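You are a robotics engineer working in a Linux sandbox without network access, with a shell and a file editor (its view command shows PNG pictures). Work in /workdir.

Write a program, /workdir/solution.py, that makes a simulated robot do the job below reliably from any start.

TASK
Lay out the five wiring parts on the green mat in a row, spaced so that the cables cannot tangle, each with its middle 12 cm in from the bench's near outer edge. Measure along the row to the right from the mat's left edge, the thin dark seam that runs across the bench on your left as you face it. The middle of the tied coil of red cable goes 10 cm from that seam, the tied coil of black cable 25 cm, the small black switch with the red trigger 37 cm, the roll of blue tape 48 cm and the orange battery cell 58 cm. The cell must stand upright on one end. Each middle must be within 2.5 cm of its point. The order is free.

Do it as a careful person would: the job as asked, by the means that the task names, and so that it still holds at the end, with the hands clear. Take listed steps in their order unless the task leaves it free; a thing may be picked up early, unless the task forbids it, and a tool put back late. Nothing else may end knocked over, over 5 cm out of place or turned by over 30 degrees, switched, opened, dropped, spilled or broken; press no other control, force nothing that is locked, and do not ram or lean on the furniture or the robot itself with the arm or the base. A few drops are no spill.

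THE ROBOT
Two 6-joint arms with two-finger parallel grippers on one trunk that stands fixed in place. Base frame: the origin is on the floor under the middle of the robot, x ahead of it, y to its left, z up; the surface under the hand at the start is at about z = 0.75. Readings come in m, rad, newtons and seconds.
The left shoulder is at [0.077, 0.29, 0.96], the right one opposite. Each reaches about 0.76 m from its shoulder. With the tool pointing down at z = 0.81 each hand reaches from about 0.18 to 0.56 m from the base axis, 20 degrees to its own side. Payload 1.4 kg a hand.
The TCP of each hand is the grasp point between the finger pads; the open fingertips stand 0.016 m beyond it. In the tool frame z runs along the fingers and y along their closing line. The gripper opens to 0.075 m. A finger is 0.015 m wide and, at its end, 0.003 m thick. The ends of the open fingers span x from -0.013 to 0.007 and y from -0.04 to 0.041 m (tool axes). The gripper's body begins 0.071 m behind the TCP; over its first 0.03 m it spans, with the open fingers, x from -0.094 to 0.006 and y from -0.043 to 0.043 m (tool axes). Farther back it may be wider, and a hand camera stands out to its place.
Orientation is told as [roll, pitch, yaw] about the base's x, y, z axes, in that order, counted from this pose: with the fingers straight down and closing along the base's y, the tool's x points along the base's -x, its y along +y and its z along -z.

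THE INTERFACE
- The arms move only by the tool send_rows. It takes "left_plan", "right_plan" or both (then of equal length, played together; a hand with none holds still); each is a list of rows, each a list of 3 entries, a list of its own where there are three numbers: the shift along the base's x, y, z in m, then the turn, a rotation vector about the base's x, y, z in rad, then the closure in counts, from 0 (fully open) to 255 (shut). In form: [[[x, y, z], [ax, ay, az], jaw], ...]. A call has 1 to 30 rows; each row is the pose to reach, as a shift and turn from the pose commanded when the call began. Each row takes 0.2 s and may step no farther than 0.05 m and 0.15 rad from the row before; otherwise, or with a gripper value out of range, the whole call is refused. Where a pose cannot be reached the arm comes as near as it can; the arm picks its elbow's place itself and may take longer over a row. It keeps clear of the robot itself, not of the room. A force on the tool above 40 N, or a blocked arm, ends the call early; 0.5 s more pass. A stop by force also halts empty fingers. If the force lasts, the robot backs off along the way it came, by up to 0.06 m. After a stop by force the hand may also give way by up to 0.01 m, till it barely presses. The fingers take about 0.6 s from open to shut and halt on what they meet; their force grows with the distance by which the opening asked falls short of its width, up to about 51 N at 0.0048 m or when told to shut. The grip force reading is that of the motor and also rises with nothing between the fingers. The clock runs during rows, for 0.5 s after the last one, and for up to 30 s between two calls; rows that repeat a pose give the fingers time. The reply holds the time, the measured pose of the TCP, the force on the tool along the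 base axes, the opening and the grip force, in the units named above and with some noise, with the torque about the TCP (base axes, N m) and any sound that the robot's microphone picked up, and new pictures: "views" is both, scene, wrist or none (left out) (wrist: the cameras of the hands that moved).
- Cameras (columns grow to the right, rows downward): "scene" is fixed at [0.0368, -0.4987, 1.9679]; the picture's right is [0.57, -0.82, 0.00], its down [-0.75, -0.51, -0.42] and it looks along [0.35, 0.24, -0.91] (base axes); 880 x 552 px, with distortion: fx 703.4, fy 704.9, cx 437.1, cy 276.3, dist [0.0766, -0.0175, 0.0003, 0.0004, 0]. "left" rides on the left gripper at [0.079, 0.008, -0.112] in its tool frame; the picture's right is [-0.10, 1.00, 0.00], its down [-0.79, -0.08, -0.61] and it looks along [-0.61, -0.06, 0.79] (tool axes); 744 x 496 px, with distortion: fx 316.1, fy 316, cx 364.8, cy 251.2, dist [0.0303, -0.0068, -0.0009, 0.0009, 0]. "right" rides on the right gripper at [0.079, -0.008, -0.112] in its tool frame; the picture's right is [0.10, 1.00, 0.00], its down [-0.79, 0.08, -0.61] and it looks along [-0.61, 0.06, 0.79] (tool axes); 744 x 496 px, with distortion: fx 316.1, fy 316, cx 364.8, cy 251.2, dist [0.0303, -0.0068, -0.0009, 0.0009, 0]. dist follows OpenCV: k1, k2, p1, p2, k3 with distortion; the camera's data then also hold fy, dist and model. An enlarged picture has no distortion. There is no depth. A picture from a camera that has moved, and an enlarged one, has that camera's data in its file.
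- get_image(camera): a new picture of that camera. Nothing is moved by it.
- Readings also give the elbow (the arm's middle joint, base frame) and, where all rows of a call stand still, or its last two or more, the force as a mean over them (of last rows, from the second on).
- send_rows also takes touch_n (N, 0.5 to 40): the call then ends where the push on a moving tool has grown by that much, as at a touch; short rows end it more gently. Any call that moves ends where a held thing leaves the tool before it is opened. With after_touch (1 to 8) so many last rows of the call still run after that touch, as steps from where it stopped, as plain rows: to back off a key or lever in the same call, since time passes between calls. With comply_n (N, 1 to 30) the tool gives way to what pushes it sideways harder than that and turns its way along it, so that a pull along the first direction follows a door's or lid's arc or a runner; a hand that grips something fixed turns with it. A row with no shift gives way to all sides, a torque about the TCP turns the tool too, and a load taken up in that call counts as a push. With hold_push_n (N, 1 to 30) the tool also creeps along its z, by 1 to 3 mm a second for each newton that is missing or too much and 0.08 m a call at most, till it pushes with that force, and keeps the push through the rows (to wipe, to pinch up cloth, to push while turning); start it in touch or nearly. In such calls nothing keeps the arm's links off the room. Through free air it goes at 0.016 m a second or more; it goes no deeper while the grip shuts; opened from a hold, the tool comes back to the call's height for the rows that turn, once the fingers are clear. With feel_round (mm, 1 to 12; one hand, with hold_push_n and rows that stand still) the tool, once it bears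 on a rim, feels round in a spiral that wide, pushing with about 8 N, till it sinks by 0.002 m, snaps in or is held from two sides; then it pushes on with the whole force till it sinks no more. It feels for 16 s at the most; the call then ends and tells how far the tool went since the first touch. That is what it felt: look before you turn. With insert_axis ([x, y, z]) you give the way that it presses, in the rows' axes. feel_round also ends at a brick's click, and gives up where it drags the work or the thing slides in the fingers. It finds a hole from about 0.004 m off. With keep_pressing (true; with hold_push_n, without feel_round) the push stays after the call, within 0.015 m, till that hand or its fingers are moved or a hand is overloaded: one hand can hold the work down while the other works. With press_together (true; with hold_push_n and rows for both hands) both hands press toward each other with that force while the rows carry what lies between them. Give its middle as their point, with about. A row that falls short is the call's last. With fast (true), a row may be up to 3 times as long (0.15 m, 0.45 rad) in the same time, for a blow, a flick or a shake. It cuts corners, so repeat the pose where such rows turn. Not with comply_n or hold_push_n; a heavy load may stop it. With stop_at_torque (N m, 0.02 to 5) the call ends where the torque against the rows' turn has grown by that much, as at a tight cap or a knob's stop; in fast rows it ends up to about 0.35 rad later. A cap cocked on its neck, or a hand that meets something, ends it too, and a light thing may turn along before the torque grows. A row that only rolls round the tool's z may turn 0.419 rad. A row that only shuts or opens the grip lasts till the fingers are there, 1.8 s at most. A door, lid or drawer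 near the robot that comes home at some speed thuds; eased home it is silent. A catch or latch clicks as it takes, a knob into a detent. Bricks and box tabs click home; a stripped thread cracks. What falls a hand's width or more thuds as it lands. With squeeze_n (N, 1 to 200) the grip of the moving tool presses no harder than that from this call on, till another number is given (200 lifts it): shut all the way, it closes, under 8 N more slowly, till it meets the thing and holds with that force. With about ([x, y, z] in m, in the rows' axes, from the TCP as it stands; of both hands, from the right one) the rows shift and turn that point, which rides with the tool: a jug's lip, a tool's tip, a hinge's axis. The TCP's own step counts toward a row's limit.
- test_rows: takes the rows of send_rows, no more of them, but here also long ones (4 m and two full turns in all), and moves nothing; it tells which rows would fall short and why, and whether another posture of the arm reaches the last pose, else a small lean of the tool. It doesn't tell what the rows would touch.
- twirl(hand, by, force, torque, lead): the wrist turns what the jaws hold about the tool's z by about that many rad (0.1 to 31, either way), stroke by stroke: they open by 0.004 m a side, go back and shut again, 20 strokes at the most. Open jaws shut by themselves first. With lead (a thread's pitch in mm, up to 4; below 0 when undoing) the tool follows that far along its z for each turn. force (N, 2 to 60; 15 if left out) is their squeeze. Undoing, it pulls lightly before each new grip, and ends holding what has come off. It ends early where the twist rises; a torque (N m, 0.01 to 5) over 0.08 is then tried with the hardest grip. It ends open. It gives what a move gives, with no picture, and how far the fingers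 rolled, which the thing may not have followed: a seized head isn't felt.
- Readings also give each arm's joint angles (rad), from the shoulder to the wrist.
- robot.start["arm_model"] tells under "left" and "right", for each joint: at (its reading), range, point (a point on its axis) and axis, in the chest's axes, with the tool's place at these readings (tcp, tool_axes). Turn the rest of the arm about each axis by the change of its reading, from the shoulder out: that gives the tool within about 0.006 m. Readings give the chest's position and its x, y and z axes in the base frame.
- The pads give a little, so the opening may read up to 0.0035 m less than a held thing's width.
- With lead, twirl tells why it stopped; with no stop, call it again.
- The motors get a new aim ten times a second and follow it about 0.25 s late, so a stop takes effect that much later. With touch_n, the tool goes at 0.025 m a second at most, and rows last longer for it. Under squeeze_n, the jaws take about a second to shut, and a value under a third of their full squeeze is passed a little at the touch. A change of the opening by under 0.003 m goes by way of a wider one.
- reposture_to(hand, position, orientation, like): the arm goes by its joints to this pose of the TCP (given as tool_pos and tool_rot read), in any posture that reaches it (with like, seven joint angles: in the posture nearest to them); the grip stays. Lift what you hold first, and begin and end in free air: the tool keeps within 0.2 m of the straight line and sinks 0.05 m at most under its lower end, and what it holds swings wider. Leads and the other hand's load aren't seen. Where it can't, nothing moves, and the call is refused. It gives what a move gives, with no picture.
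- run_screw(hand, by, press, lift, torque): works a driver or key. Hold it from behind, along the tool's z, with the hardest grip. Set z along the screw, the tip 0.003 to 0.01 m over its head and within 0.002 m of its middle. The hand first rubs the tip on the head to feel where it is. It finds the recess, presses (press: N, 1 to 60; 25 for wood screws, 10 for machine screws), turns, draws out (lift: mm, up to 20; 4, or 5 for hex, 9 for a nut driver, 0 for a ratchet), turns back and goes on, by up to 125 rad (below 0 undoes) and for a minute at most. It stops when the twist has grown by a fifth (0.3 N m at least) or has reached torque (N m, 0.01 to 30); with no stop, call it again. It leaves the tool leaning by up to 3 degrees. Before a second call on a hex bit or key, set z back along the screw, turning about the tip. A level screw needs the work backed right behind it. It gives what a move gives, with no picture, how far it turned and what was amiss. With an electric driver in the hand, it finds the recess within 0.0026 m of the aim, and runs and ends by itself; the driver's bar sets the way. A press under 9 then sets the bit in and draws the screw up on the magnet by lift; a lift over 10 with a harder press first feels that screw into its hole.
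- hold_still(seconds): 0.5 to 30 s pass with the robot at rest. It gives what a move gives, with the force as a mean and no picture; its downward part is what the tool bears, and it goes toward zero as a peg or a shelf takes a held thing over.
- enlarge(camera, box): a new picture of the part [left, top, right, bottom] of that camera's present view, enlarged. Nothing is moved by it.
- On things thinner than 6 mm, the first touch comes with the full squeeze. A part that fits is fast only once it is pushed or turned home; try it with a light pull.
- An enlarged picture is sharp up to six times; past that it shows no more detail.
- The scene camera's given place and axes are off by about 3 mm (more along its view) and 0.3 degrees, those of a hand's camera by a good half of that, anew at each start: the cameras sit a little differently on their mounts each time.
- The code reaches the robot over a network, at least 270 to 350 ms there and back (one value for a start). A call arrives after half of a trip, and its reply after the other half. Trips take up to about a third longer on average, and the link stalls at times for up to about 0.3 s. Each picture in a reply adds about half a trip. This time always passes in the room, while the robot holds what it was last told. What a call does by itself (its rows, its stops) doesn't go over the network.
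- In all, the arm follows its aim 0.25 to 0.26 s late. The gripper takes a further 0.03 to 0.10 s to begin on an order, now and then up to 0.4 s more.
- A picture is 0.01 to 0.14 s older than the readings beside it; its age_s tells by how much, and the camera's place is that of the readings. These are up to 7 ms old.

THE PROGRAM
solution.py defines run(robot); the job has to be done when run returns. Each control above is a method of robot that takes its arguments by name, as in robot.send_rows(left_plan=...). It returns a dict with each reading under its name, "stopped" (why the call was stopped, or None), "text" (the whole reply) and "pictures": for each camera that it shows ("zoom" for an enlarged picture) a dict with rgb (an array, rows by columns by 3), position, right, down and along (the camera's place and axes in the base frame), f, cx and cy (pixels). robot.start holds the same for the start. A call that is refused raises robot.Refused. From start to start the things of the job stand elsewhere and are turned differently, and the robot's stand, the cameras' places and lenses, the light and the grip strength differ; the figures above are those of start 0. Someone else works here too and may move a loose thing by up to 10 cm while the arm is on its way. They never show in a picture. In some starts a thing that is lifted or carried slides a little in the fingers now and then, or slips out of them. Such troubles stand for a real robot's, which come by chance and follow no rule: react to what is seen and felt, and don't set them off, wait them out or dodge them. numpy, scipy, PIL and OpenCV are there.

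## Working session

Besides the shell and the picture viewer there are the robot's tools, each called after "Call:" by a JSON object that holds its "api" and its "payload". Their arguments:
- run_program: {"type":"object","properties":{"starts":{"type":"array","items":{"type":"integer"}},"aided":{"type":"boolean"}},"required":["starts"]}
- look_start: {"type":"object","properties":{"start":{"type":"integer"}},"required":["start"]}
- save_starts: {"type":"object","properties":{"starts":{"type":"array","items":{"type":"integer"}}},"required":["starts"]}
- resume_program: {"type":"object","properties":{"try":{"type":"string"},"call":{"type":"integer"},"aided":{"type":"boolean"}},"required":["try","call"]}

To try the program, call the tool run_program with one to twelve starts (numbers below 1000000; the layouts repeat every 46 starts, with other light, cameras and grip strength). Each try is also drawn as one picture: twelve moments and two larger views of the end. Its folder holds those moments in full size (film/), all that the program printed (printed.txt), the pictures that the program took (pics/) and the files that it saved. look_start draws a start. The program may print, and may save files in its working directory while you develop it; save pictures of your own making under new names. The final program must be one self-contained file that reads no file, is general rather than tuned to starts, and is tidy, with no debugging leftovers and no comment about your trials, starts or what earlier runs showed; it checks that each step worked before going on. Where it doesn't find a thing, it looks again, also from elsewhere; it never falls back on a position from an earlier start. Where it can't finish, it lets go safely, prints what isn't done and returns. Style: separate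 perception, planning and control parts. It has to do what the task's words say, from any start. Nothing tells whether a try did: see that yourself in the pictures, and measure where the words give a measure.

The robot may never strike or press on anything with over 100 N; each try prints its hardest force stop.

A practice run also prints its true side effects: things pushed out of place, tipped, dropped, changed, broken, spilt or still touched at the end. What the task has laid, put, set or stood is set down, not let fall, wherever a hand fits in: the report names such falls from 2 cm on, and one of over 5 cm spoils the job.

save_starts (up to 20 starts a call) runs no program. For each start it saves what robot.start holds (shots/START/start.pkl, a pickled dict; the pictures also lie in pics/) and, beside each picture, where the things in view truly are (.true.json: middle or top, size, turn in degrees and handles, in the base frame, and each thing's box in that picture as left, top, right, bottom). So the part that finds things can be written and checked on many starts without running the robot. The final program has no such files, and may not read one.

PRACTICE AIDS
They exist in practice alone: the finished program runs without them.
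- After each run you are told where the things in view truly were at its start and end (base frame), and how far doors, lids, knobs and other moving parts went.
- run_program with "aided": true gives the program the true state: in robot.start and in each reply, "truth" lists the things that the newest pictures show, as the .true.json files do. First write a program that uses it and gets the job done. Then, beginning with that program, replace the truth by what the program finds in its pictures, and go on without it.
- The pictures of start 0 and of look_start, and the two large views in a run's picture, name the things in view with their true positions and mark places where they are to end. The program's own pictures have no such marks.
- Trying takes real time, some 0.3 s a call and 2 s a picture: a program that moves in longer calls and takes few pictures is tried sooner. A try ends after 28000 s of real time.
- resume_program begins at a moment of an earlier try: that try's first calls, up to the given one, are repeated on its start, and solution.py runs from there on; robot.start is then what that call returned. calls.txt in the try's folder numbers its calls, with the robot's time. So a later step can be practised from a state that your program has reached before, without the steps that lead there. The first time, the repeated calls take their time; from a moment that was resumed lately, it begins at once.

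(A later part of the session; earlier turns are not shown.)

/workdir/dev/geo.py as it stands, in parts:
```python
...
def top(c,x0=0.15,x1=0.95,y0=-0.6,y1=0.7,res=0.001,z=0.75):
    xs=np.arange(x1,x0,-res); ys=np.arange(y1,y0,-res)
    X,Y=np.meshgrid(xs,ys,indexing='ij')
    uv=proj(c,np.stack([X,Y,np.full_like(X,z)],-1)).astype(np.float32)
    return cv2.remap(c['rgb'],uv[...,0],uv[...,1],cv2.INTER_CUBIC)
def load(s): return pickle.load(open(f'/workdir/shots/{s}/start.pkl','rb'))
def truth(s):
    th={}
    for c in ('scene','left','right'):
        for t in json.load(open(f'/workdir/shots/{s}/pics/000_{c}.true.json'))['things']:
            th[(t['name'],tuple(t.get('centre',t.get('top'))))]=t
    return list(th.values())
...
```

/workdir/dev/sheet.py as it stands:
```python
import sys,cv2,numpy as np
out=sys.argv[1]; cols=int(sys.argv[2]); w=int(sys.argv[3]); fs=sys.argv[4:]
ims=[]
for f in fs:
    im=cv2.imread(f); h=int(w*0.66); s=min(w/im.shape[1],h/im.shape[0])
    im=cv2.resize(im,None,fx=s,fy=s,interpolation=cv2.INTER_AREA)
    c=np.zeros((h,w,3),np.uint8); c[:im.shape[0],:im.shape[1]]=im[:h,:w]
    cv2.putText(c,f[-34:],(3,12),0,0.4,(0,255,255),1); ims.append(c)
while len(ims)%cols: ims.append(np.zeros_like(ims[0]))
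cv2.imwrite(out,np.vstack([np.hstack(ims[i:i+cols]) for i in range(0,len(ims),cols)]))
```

View /workdir/dev/t1.png

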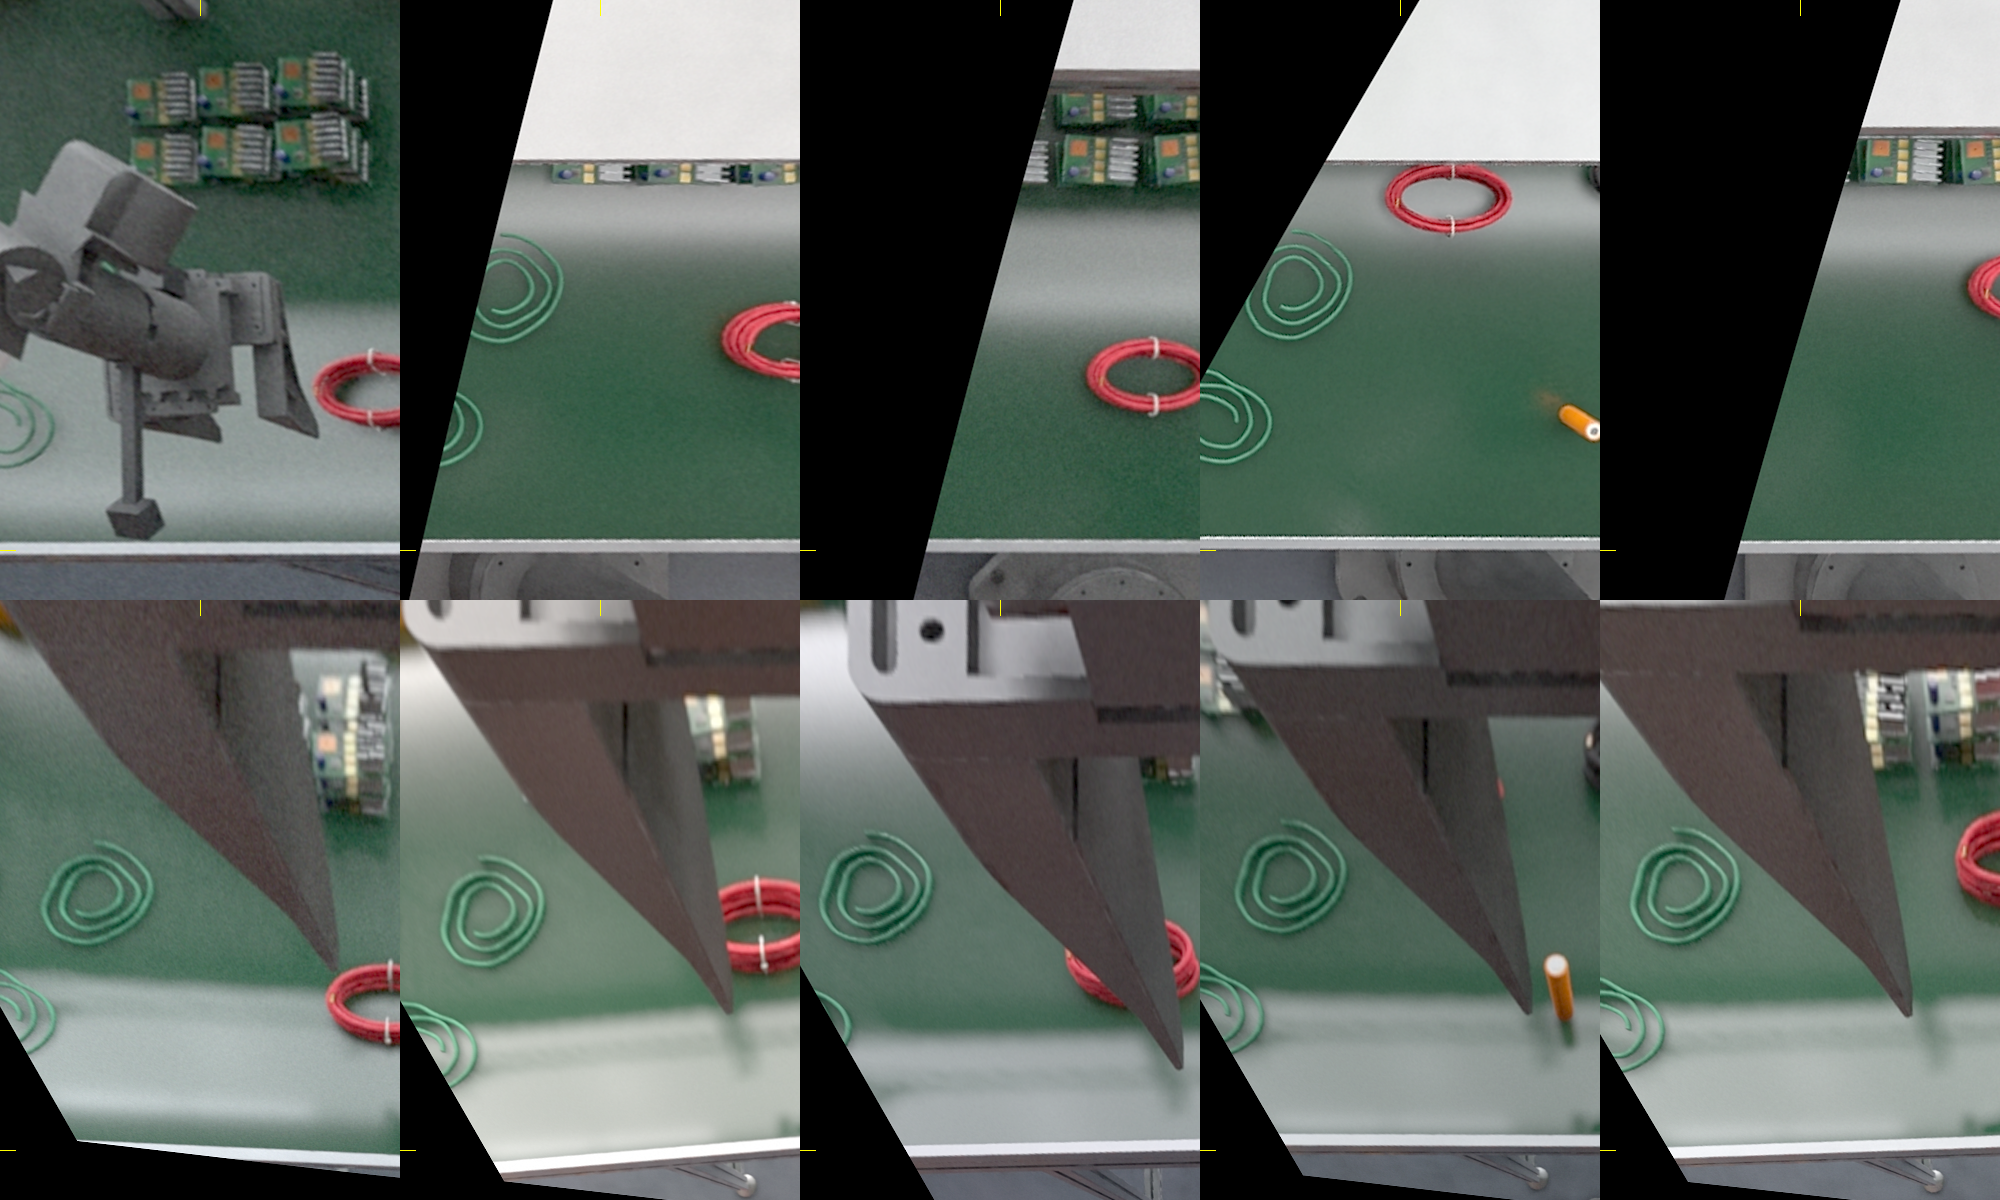

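```bash
cd /workdir; cat > solution.py <<'E'
import numpy as np, pickle
from scipy.spatial.transform import Rotation as Ro
def proj(c,P):
    P=np.asarray(P,float)-np.asarray(c['position'])
    z=P@np.asarray(c['along']); x=P@np.asarray(c['right'])/z; y=P@np.asarray(c['down'])/z
    k1,k2,p1,p2,k3=c['dist']; r2=x*x+y*y; g=1+k1*r2+k2*r2*r2
    return np.array([c['f']*x*g+c['cx'],c['f']*y*g+c['cy']])
def run(robot):
    s=robot.start
    print([m for m in dir(robot) if not m.startswith('_')])
    m=[t for t in s['truth'] if 'mat' in t['name']][0]['top']
    sy=m[1]+0.581; ex=m[0]-0.25
    p=np.array(s['left_tool_pos'])
    d=np.array([ex+0.12,sy-0.0,0.90])-p
    n=int(np.ceil(np.linalg.norm(d)/0.04))
    r=robot.send_rows(left_plan=[[list(d*(i+1)/n),[0,0,0],0] for i in range(n)],views='both')
    print(r['text'])
    out=[r]
    c=r['pictures']['left']
    for P in ([ex+0.02,sy,0.75],[ex+0.12,sy,0.75]):
        u,v=proj(c,P)
        for w in (150,62):
            z=robot.enlarge(camera='left',box=[int(u-w),int(max(v-w*2/3,0)),int(u+w),int(max(v-w*2/3,0)+w*4/3)])
            print(z['text'],{k:v for k,v in z['pictures']['zoom'].items() if k!='rgb'},z['pictures']['zoom']['rgb'].shape)
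            out.append(z)
    d=np.array([-0.1,-0.25,0.1])
    n=int(np.ceil(np.linalg.norm(d)/0.04))
    r=robot.send_rows(left_plan=[[list(d*(i+1)/n),[0,0,0],0] for i in range(n)],views='both')
    c=r['pictures']['scene']
    for P in ([ex+0.05,sy,0.75],[ex+0.2,sy,0.75]):
        u,v=proj(c,P)
        w=73
        try:
            z=robot.enlarge(camera='scene',box=[int(u-w),int(max(v-w*.63,0)),int(u+w),int(max(v-w*.63,0)+w*1.26)])
            print(z['text'],{k:v for k,v in z['pictures']['zoom'].items() if k!='rgb'},z['pictures']['zoom']['rgb'].shape)
            out.append(z)
        except robot.Refused as e: print(e)
    print(robot.test_rows(left_plan=[[[0.5,0,-0.2],[0,0,0],0]]))
    pickle.dump(out,open('out.pkl','wb'))
E
```

```text
(no output)
```

Call:
{"api": "run_program", "payload": {"starts": [0], "aided": true}}

```text
start 0: the program ran to its end; ended at 9 s after 9 calls; force stops 0; side effects: none; picture: runs/003_start0/film.png
truly, at the start (base frame, m): trigger switch middle [0.387, -0.355, 0.759], turned -66.0 degrees; yellow line second back mat top [0.5, -0.216, 0.75], turned 90.0 degrees; lithium cell middle [0.282, 0.027, 0.782], turned 178.0 degrees; tied cable hank middle [0.409, 0.165, 0.765], turned 90.0 degrees; tied cable hank middle [0.579, -0.013, 0.765], turned 90.0 degrees; masking tape middle [0.462, -0.143, 0.76], turned 94.0 degrees; switch trigger middle [0.403, -0.384, 0.759], slid to -0.0 (shut 0.0, open 0.007); controller board middle [0.64, 0.213, 0.795], turned 95.0 degrees; controller board middle [0.64, 0.213, 0.777], turned 92.0 degrees; controller board middle [0.64, 0.213, 0.759], turned 88.0 degrees; controller board middle [0.64, 0.297, 0.777], turned 87.0 degrees
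truly, at the end (base frame, m): trigger switch middle [0.387, -0.355, 0.759], turned -66.0 degrees; yellow line second back mat top [0.5, -0.216, 0.75], turned 90.0 degrees; lithium cell middle [0.282, 0.027, 0.782], turned 178.0 degrees; tied cable hank middle [0.409, 0.165, 0.765], turned 90.0 degrees; tied cable hank middle [0.579, -0.013, 0.765], turned 90.0 degrees; masking tape middle [0.462, -0.143, 0.76], turned 94.0 degrees; switch trigger middle [0.403, -0.384, 0.759], slid to -0.0 (shut 0.0, open 0.007); controller board middle [0.64, 0.213, 0.795], turned 95.0 degrees; controller board middle [0.64, 0.213, 0.777], turned 92.0 degrees
truly, parts that move: switch trigger slides from 0 (shut) to 7 (open) mm: -0 at the start, -0 to -0 on the way, -0 at the end
1.014 ]), 'right': array([0.0979, 0.9951, 0.0156]), 'down': array([ 0.7964, -0.0878,  0.5984]), 'along': array([ 0.5968, -0.0462, -0.8011]), 'f': 1902.3, 'cx': 383.1, 'cy': 924.2, 'age_s': 0.031} (500, 744, 3)
6.02 times; it has an f, cx and cy of its own {'position': array([ 0.0368, -0.4987,  1.9679]), 'right': array([ 0.5668, -0.8239,  0.    ]), 'down': array([-0.7472, -0.514 , -0.4214]), 'along': array([ 0.3471,  0.2388, -0.9069]), 'f': 4231.3, 'cx': 2137.0, 'cy': 662.6, 'age_s': 0.036} (548, 880, 3)
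5.99 times; it has an f, cx and cy of its own {'position': array([ 0.0368, -0.4987,  1.9679]), 'right': array([ 0.5668, -0.8239,  0.    ]), 'down': array([-0.7472, -0.514 , -0.4214]), 'along': array([ 0.3471,  0.2388, -0.9069]), 'f': 4216.6, 'cx': 1827.2, 'cy': 969.4, 'age_s': 0.017} (548, 880, 3)
{'stopped': None, 'text': 'left hand would fall short: row 1 (row 1: joint 4 at its end (1 is at the shoulder); short by 0.338 m and 0.0 rad; no clear posture reaches the last pose from here)', 'left hand would fall short': 'row 1 (row 1: joint 4 at its end (1 is at the shoulder); short by 0.338 m and 0.0 rad; no clear posture reaches the last pose from here)', 'truth': [{'name': 'trigger switch', 'centre': [0.387, -0.355, 0.759], 'size': [0.034, 0.042, 0.018], 'yaw': -66.0, 'tilt': 0, 'foot_top_z': [0.75, 0.768]}, {'name': 'yellow line second back mat', 'top': [0.5, -0.216, 0.75], 'size': [1.109, 0.46], 'yaw': 90.0}, {'name': 'lithium cell', 'centre': [0.282, 0.027, 0.782], 'size': [0.018, 0.018, 0.065], 'yaw': 178.0, 'tilt': 0, 'foot_top_z': [0.75, 0.815]}, {'name': 'tied cable hank', 'centre': [0.409, 0.165, 0.765], 'size': [0.126, 0.074, 0.03], 'yaw': 90.0, 'tilt': 0, 'foot_top_z': [0.75, 0.78]}, {'name': 'tied cable hank', 'centre': [0.579, -0.013, 0.765], 'size': [0.112, 0.067, 0.03], 'yaw': 90.0, 'tilt': 0, 'foot_top_z': [0.75, 0.78]}, {'name': 'masking tape', 'centre': [0.462, -0.143, 0.76], 'size': [0.09, 0.09, 0.02], 'yaw': 94.0, 'tilt': 0, 'foot_top_z': [0.75, 0.77]}, {'name': 'switch trigger', 'centre': [0.403, -0.384, 0.759], 'handles': [[0.406, -0.39, 0.759]], 'moves': 'slides', 'axis': [-0.41, 0.91, 0.0], 'now': -0.0, 'shut_open': [0.0, 0.007]}, {'name': 'controller board', 'centre': [0.64, 0.213, 0.795], 'size': [0.07, 0.046, 0.018], 'yaw': 95.0, 'tilt': 0, 'foot_top_z':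 [0.786, 0.804]}, {'name': 'controller board', 'centre': [0.64, 0.213, 0.777], 'size': [0.07, 0.046, 0.018], 'yaw': 92.0, 'tilt': 0, 'foot_top_z': [0.768, 0.786]}], 'pictures': {}}
```

```bash
cd /workdir; ls -R runs/003_start0; cut -c1-400 runs/003_start0/printed.txt | head -40; cat runs/003_start0/calls.txt; ls
```

```text
runs/003_start0:
calls.txt
film
film.png
out.pkl
pics
printed.txt
solution.py

runs/003_start0/film:
00_0s.png
01_0s.png
02_2s.png
03_2s.png
04_2s.png
05_2s.png
06_7s.png
07_7s.png
08_7s.png
09_7s.png
10_9s.png
11_9s.png

runs/003_start0/pics:
000_left.json
000_left.png
000_right.json
000_right.png
000_scene.json
000_scene.png
001_left.json
001_left.png
001_scene.json
001_scene.png
002_zoom.json
002_zoom.png
003_zoom.json
003_zoom.png
004_zoom.json
004_zoom.png
005_zoom.json
005_zoom.png
006_left.json
006_left.png
006_scene.json
006_scene.png
007_zoom.json
007_zoom.png
008_zoom.json
008_zoom.png
['Refused', 'start']
t: 2.1
left_tool_pos: [0.366, 0.3642, 0.9011]
left_tool_rot: [0.017, 0.014, 0.0]
left_contact_force: [-4.8, -1.0, 0.2]
left_moment: [0.02, 0.03, 0.06]
left_grip_width: 0.0749
left_grasp_force: 0.1
left_joint angles: [-0.173, 0.368, 0.0, 1.707, 1.079, 1.59, -0.173]
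left_elbow: [0.173, 0.3199, 1.206]
right_tool_pos: [0.2976, -0.1528, 0.9715]
right_tool_rot: [-0.004, -0.007, 0.002]
right_contact_force: [-0.7, 0.4, -0.1]
right_moment: [0.02, 0.01, 0.01]
right_grip_width: 0.0749
right_grasp_force: 0.1
right_joint angles: [0.485, 0.169, 0.0, 1.674, 1.295, 1.578, 0.483]
right_elbow: [0.117, -0.27, 1.2197]
left joints allow a turn about the tool's z of: [1.92, -2.269]
chest position: [-0.0001, 0.0001, 0.9601]
chest axes: [[1.0, 0.0, 0.0], [0.0, 1.0, 0.0], [0.0, 0.0, 1.0]]
2.50 times; it has an f, cx and cy of its own {'position': array([0.2881, 0.3699, 1.014 ]), 'right': array([0.0979, 0.9951, 0.0156]), 'down': array([ 0.7965, -0.0877,  0.5983]), 'along': array([ 0.5967, -0.0462, -0.8011]), 'f': 789.7, 'cx': 416.0, 'cy': 619.6, 'age_s': 0.028} (500, 744, 3)
6.06 times; it has an f, cx and cy of its own {'position': array([0.2882, 0.3699, 1.014 ]), 'right': array([0.0979, 0.9951, 0.0156]), 'down': array([ 0.7964, -0.0878,  0.5983]), 'along': array([ 0.5968, -0.0462, -0.8011]), 'f': 1914.6, 'cx': 479.0, 'cy': 1502.3, 'age_s': 0.026} (500, 744, 3)
2.50 times; it has an f, cx and cy of its own {'position': array([0.2882, 0.3699, 1.014 ]), 'right': array([0.0979, 0.9951, 0.0156]), 'down': array([ 0.7964, -0.0878,  0.5984]), 'along': array([ 0.5968, -0.0462, -0.8011]), 'f': 789.1, 'cx': 376.8, 'cy': 528.9, 'age_s': 0.023} (500, 744, 3)
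6.02 times; it has an f, cx and cy of its own {'position': array([0.2882, 0.3699, 1.014 ]), 'right': array([0.0979, 0.9951, 0.0156]), 'down': array([ 0.7964, -0.0878,  0.5984]), 'along': array([ 0.5968, -0.0462, -0.8011]), 'f': 1902.3, 'cx': 383.1, 'cy': 924.2, 'age_s': 0.031} (500, 744, 3)
6.02 times; it has an f, cx and cy of its own {'position': array([ 0.0368, -0.4987,  1.9679]), 'right': array([ 0.5668, -0.8239,  0.    ]), 'down': array([-0.7472, -0.514 , -0.4214]), 'along': array([ 0.3471,  0.2388, -0.9069]), 'f': 4231.3, 'cx': 2137.0, 'cy': 662.6, 'age_s': 0.036} (548, 880, 3)
5.99 times; it has an f, cx and cy of its own {'position': array([ 0.0368, -0.4987,  1.9679]), 'right': array([ 0.5668, -0.8239,  0.    ]), 'down': array([-0.7472, -0.514 , -0.4214]), 'along': array([ 0.3471,  0.2388, -0.9069]), 'f': 4216.6, 'cx': 1827.2, 'cy': 969.4, 'age_s': 0.017} (548, 880, 3)
{'stopped': None, 'text': 'left hand would fall short: row 1 (row 1: joint 4 at its end (1 is at the shoulder); short by 0.338 m and 0.0 rad; no clear posture reaches the last pose from here)', 'left hand would fall short': 'row 1 (row 1: joint 4 at its end (1 is at the shoulder); short by 0.338 m and 0.0 rad; no clear posture reaches the last pose from here)', 'truth': [{'name': 'trigger switch',
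1 2.1 s send_rows
2 2.8 s enlarge
3 3.3 s enlarge
4 3.9 s enlarge
5 4.4 s enlarge
6 7.0 s send_rows
7 7.7 s enlarge
8 8.3 s enlarge
9 9.0 s test_rows
dev
pics
runs
shots
solution.py
start0
```

View /workdir/runs/003_start0/film.png

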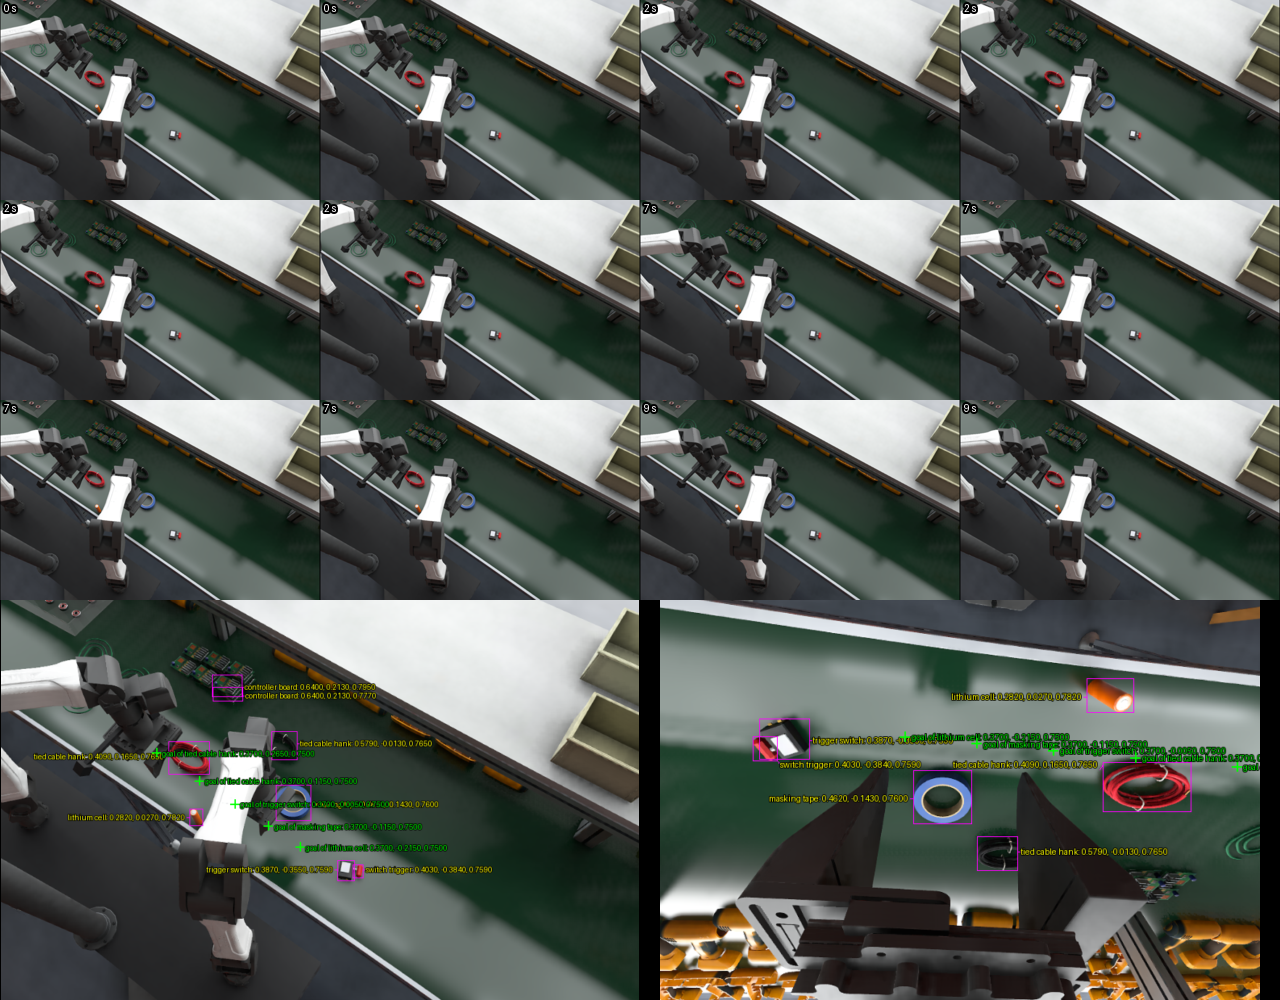

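```bash
cd /workdir; P=runs/003_start0/pics; python3 dev/sheet.py dev/s1.png 3 660 $P/001_left.png $P/002_zoom.png $P/003_zoom.png $P/004_zoom.png $P/005_zoom.png $P/006_left.png $P/007_zoom.png $P/008_zoom.png
```

```text
(no output)
```

View /workdir/dev/s1.png

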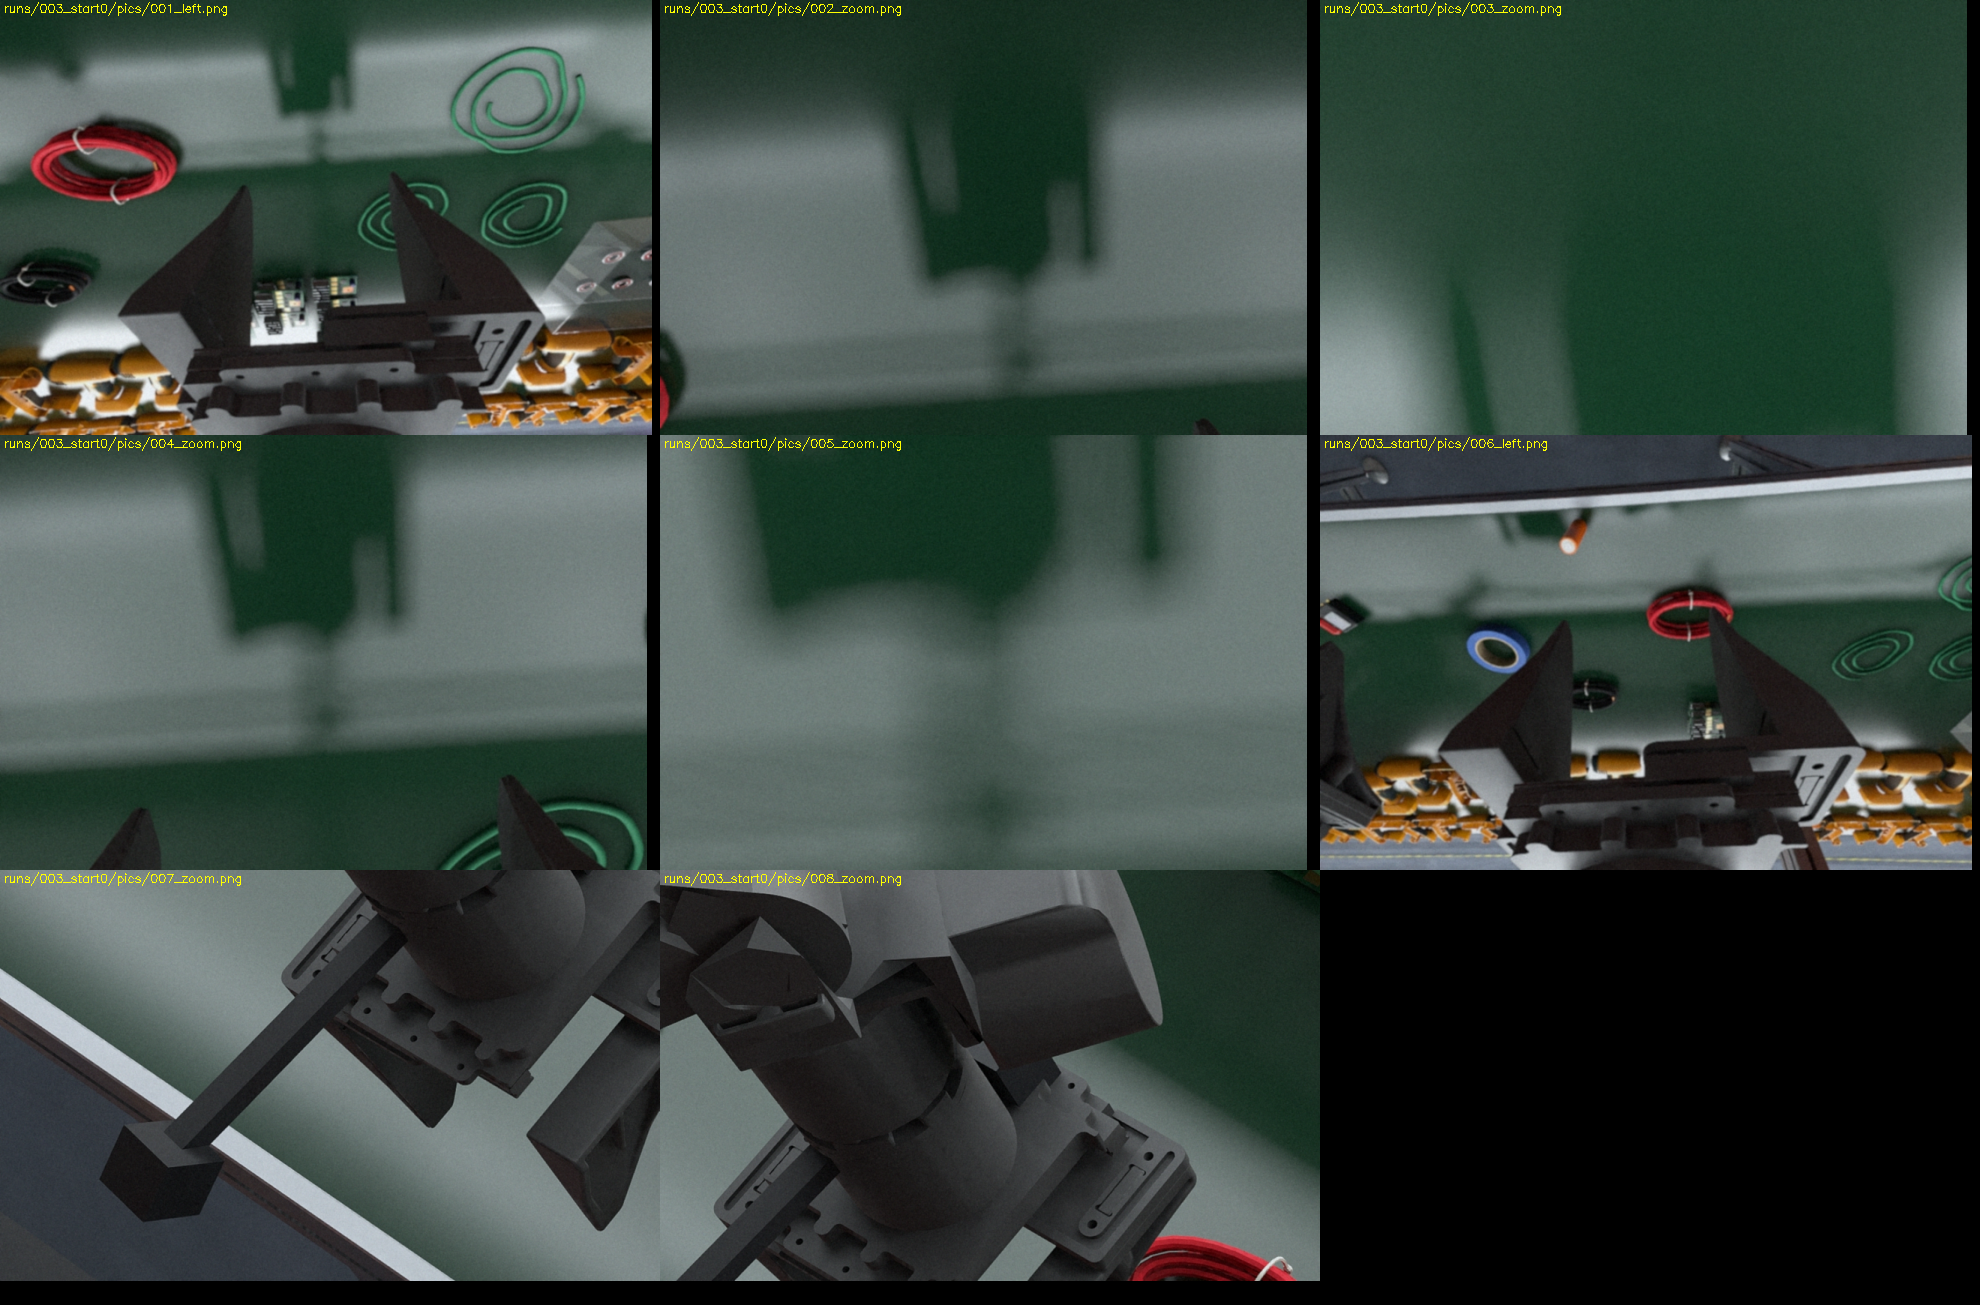

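```bash
cd /workdir/dev; cat > t2.py <<'E'
from geo import *
from scipy.ndimage import median_filter, gaussian_filter1d
rows=[]
for s in range(20):
    d=load(s); m=[t for t in truth(s) if 'mat' in t['name']][0]['top']
    sy=m[1]+0.581; ex=m[0]-0.25
    im=top(d['pictures']['scene'],ex+0.015,ex+0.36,sy-1.3,sy+0.6,0.001).astype(float)[:340,:1900]
    g=im[...,1]
    hp=(g-gaussian_filter1d(g,8,axis=1))/(gaussian_filter1d(g,8,axis=1)+5)
    ok=(im[...,1]>im[...,0]+3)&(im[...,1]>im[...,2]+1)
    hp[~ok]=np.nan
    pr=np.nanmedian(hp,0); pr[ok.sum(0)<80]=0
    rows.append(np.tile(np.clip(128+pr*2500,0,255),(30,1)))
o=np.vstack(rows).astype(np.uint8)
cv2.line(o,(600,0),(600,8),255)
cv2.imwrite('t1.png',o)
E
python3 t2.py 2>/dev/null
```

```text
(no output)
```

View /workdir/dev/t1.png

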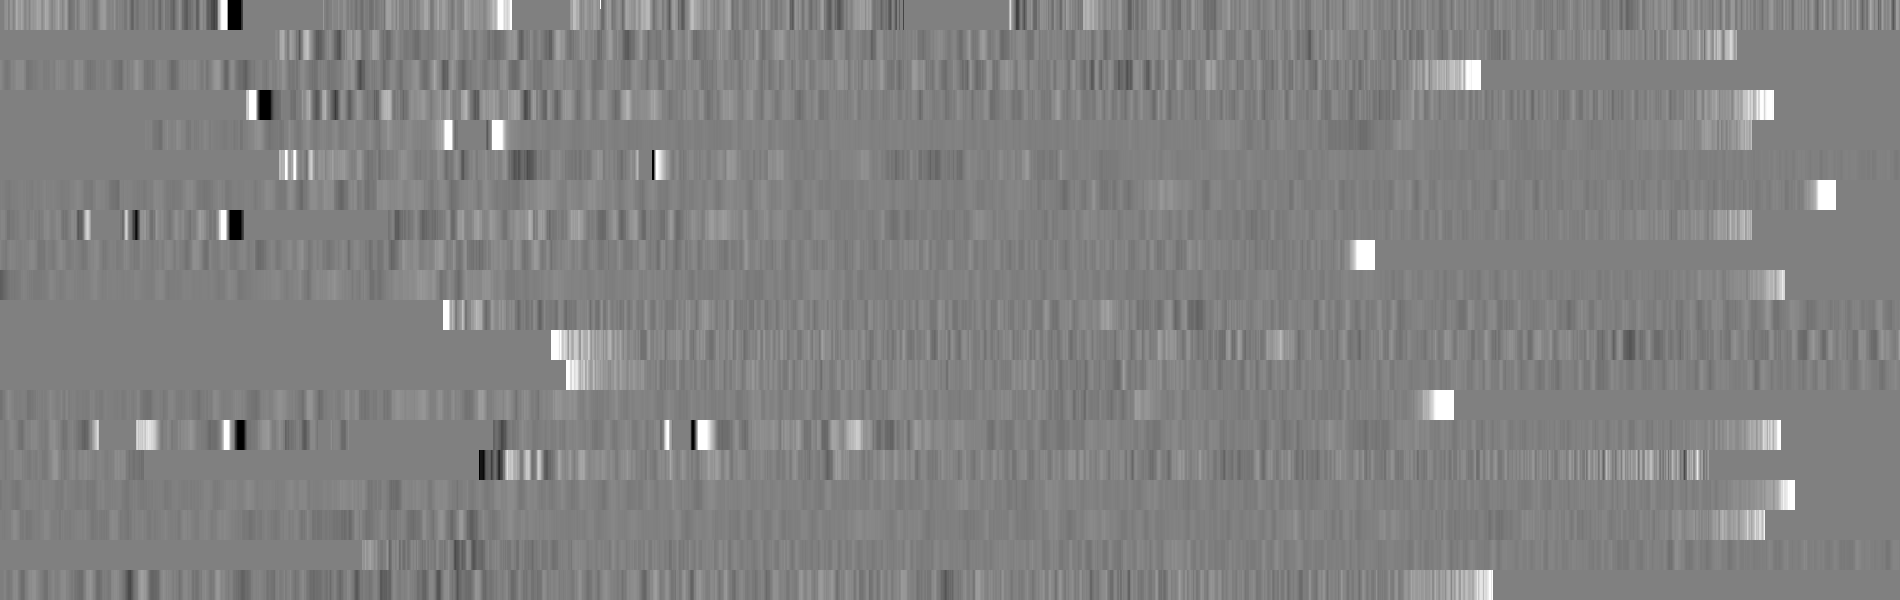

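```bash
cd /workdir/dev; cat > t3.py <<'E'
from geo import *
from scipy.ndimage import gaussian_filter
import sys
ims=[]
for f in sys.argv[1:]:
    im=cv2.imread(f).astype(float); g=im.mean(2)
    hp=(gaussian_filter(g,(3,1))-gaussian_filter(g,(3,5)))/(gaussian_filter(g,5)+5)
    o=np.clip(128+hp*2500,0,255).astype(np.uint8)
    c=np.zeros((552,880),np.uint8); c[:o.shape[0],:o.shape[1]]=o[:552,:880]; ims.append(c)
while len(ims)%2: ims.append(ims[0]*0)
cv2.imwrite('t1.png',np.vstack([np.hstack(ims[i:i+2]) for i in range(0,len(ims),2)]))
E
P=../runs/003_start0/pics; python3 t3.py $P/001_left.png $P/002_zoom.png $P/003_zoom.png $P/004_zoom.png $P/005_zoom.png $P/007_zoom.png
```

```text
(no output)
```

View /workdir/dev/t1.png

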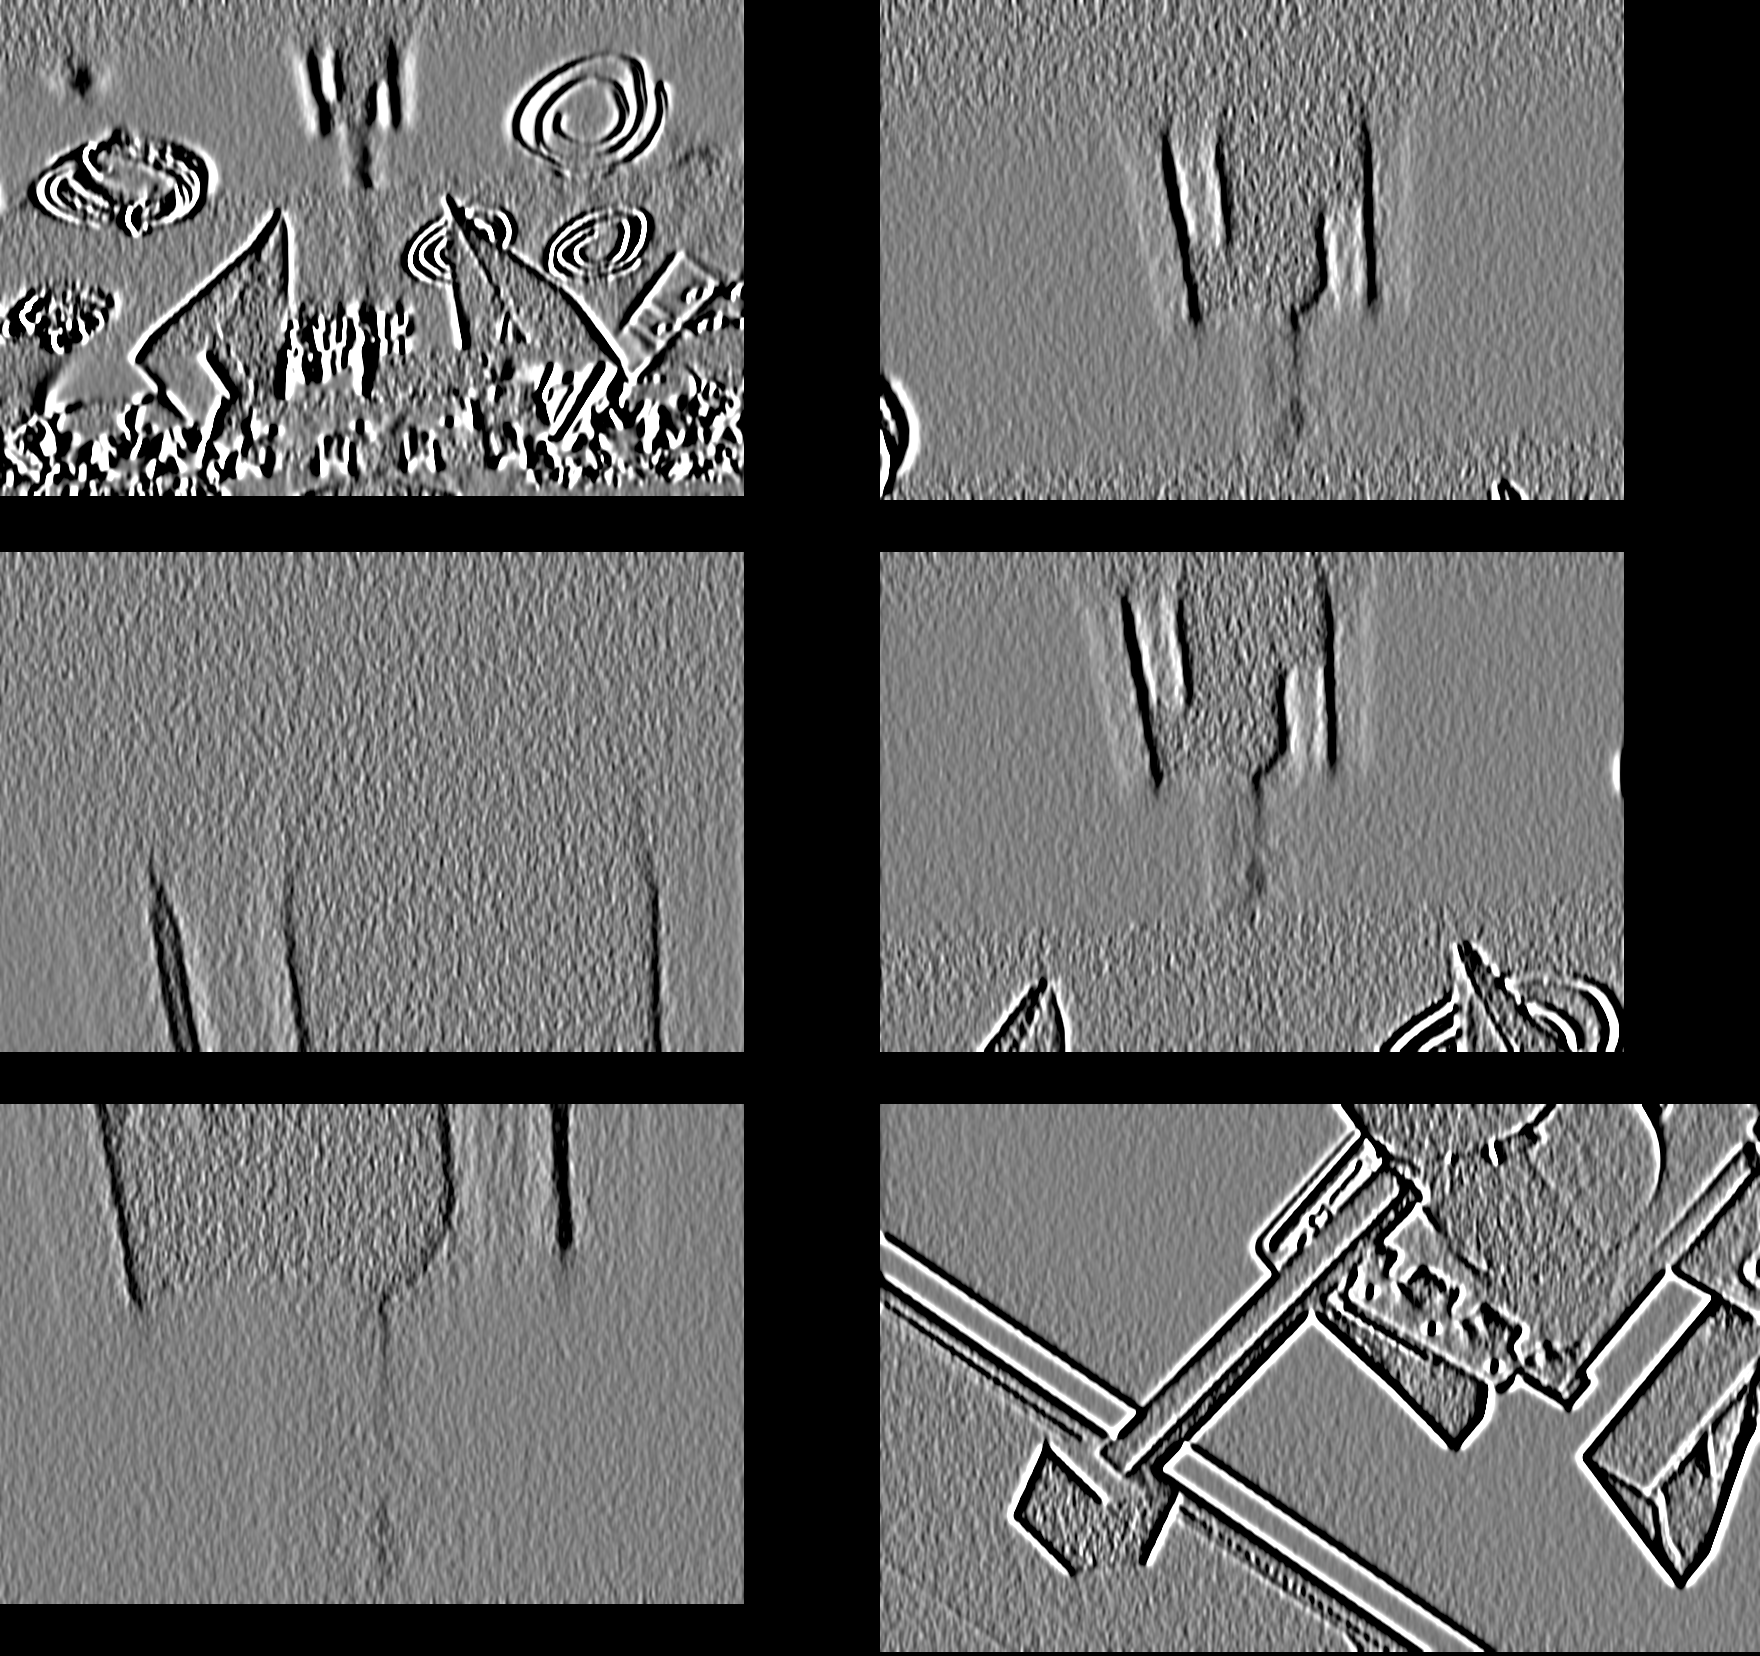

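```bash
cd /workdir; cat > solution.py <<'E'
import numpy as np, pickle
from scipy.spatial.transform import Rotation as Ro
def proj(c,P):
    P=np.asarray(P,float)-np.asarray(c['position'])
    z=P@np.asarray(c['along']); x=P@np.asarray(c['right'])/z; y=P@np.asarray(c['down'])/z
    k1,k2,p1,p2,k3=c['dist']; r2=x*x+y*y; g=1+k1*r2+k2*r2*r2
    return np.array([c['f']*x*g+c['cx'],c['f']*y*g+c['cy']])
def run(robot):
    s=robot.start
    m=[t for t in s['truth'] if 'mat' in t['name']][0]['top']
    sy=m[1]+0.581; ex=m[0]-0.25
    st={'p':np.array(s['left_tool_pos'])}
    def go(p,views='wrist'):
        d=np.array(p)-st['p']; st['p']=np.array(p)
        n=int(np.ceil(np.linalg.norm(d)/0.04))
        return robot.send_rows(left_plan=[[list(d*(i+1)/n),[0,0,0],0] for i in range(n)],views=views)
    def zoom(name,c,P,w):
        H,W=c['rgb'].shape[:2]; h=w*H/W
        u,v=proj(c,P); u=np.clip(u,w,W-w); v=np.clip(v,h,H-h)
        return robot.enlarge(camera=name,box=[int(u-w),int(v-h),int(u+w),int(v+h)])
    go([ex+0.03,sy-0.06,0.93],'none')
    r=go([ex+0.03,sy-0.06,0.85])
    c=r['pictures']['left']
    zoom('left',c,[ex+0.0,sy,0.75],120)
    zoom('left',c,[ex+0.06,sy,0.75],100)
    go([ex+0.10,sy+0.05,0.88],'none')
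    r=go([ex+0.10,sy+0.05,0.80])
    zoom('left',r['pictures']['left'],[ex+0.08,sy,0.75],120)
    go([ex+0.10,sy+0.05,0.98],'none')
    r=go([0.15,0.6,1.0],'both')
    c=r['pictures']['scene']
    zoom('scene',c,[ex+0.03,sy,0.75],73)
    zoom('scene',c,[ex+0.2,sy,0.75],73)
    zoom('scene',c,[ex+0.4,sy,0.75],73)
E
```

```text
(no output)
```

Call:
{"api": "run_program", "payload": {"starts": [5,18], "aided": true}}

```text
start 5: the program ran to its end; ended at 14 s after 12 calls; force stops 0; side effects: none; picture: runs/004_start5/film.png
truly, at the start (base frame, m): trigger switch middle [0.327, -0.377, 0.759], turned -51.0 degrees; yellow line second back mat top [0.5, -0.266, 0.75], turned 90.0 degrees; lithium cell middle [0.349, 0.117, 0.782], turned 20.0 degrees; tied cable hank middle [0.515, 0.288, 0.765], turned 90.0 degrees; tied cable hank middle [0.688, 0.126, 0.765], turned 90.0 degrees; masking tape middle [0.583, -0.179, 0.76], turned -107.0 degrees; switch trigger middle [0.35, -0.401, 0.759], slid to -0.0 (shut 0.0, open 0.007); controller board middle [0.64, 0.281, 0.795], turned 95.0 degrees; controller board middle [0.64, 0.281, 0.777], turned 92.0 degrees; controller board middle [0.64, 0.281, 0.759], turned 88.0 degrees; green harness wire middle [0.511, 0.415, 0.752]
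truly, at the end (base frame, m): trigger switch middle [0.327, -0.377, 0.759], turned -51.0 degrees; yellow line second back mat top [0.5, -0.266, 0.75], turned 90.0 degrees; lithium cell middle [0.349, 0.117, 0.782], turned 20.0 degrees; tied cable hank middle [0.515, 0.288, 0.765], turned 90.0 degrees; tied cable hank middle [0.688, 0.126, 0.765], turned 90.0 degrees; masking tape middle [0.583, -0.179, 0.76], turned -107.0 degrees; green harness wire middle [0.385, 0.504, 0.752]; switch trigger middle [0.35, -0.401, 0.759], slid to -0.0 (shut 0.0, open 0.007); green harness wire middle [0.526, 0.569, 0.752]
truly, parts that move: switch trigger slides from 0 (shut) to 7 (open) mm: -0 at the start, -0 to -0 on the way, -0 at the end

start 18: the program ran to its end; ended at 14 s after 12 calls; force stops 0; side effects: none; picture: runs/004_start18/film.png
truly, at the start (base frame, m): trigger switch middle [0.321, -0.348, 0.759], turned -144.0 degrees; yellow line second back mat top [0.5, -0.316, 0.75], turned 90.0 degrees; lithium cell middle [0.385, 0.097, 0.782], turned -97.0 degrees; tied cable hank middle [0.601, 0.22, 0.765], turned 90.0 degrees; tied cable hank middle [0.624, 0.025, 0.765], turned 90.0 degrees; masking tape middle [0.604, -0.231, 0.76], turned 70.0 degrees; switch trigger middle [0.296, -0.37, 0.759], slid to -0.0 (shut 0.0, open 0.007)
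truly, at the end (base frame, m): trigger switch middle [0.321, -0.348, 0.759], turned -144.0 degrees; yellow line second back mat top [0.5, -0.316, 0.75], turned 90.0 degrees; lithium cell middle [0.385, 0.097, 0.782], turned -97.0 degrees; tied cable hank middle [0.601, 0.22, 0.765], turned 90.0 degrees; tied cable hank middle [0.624, 0.025, 0.765], turned 90.0 degrees; masking tape middle [0.604, -0.231, 0.76], turned 70.0 degrees; switch trigger middle [0.296, -0.37, 0.759], slid to -0.0 (shut 0.0, open 0.007); green harness wire middle [0.385, 0.454, 0.752]
truly, parts that move: switch trigger slides from 0 (shut) to 7 (open) mm: -0 at the start, -0 to -0 on the way, -0 at the end
```

```bash
cd /workdir; python3 dev/sheet.py dev/s1.png 4 500 $(ls runs/004_start5/pics/*.png | tail -n +4) $(ls runs/004_start18/pics/*.png | tail -n +4)
```

```text
(no output)
```

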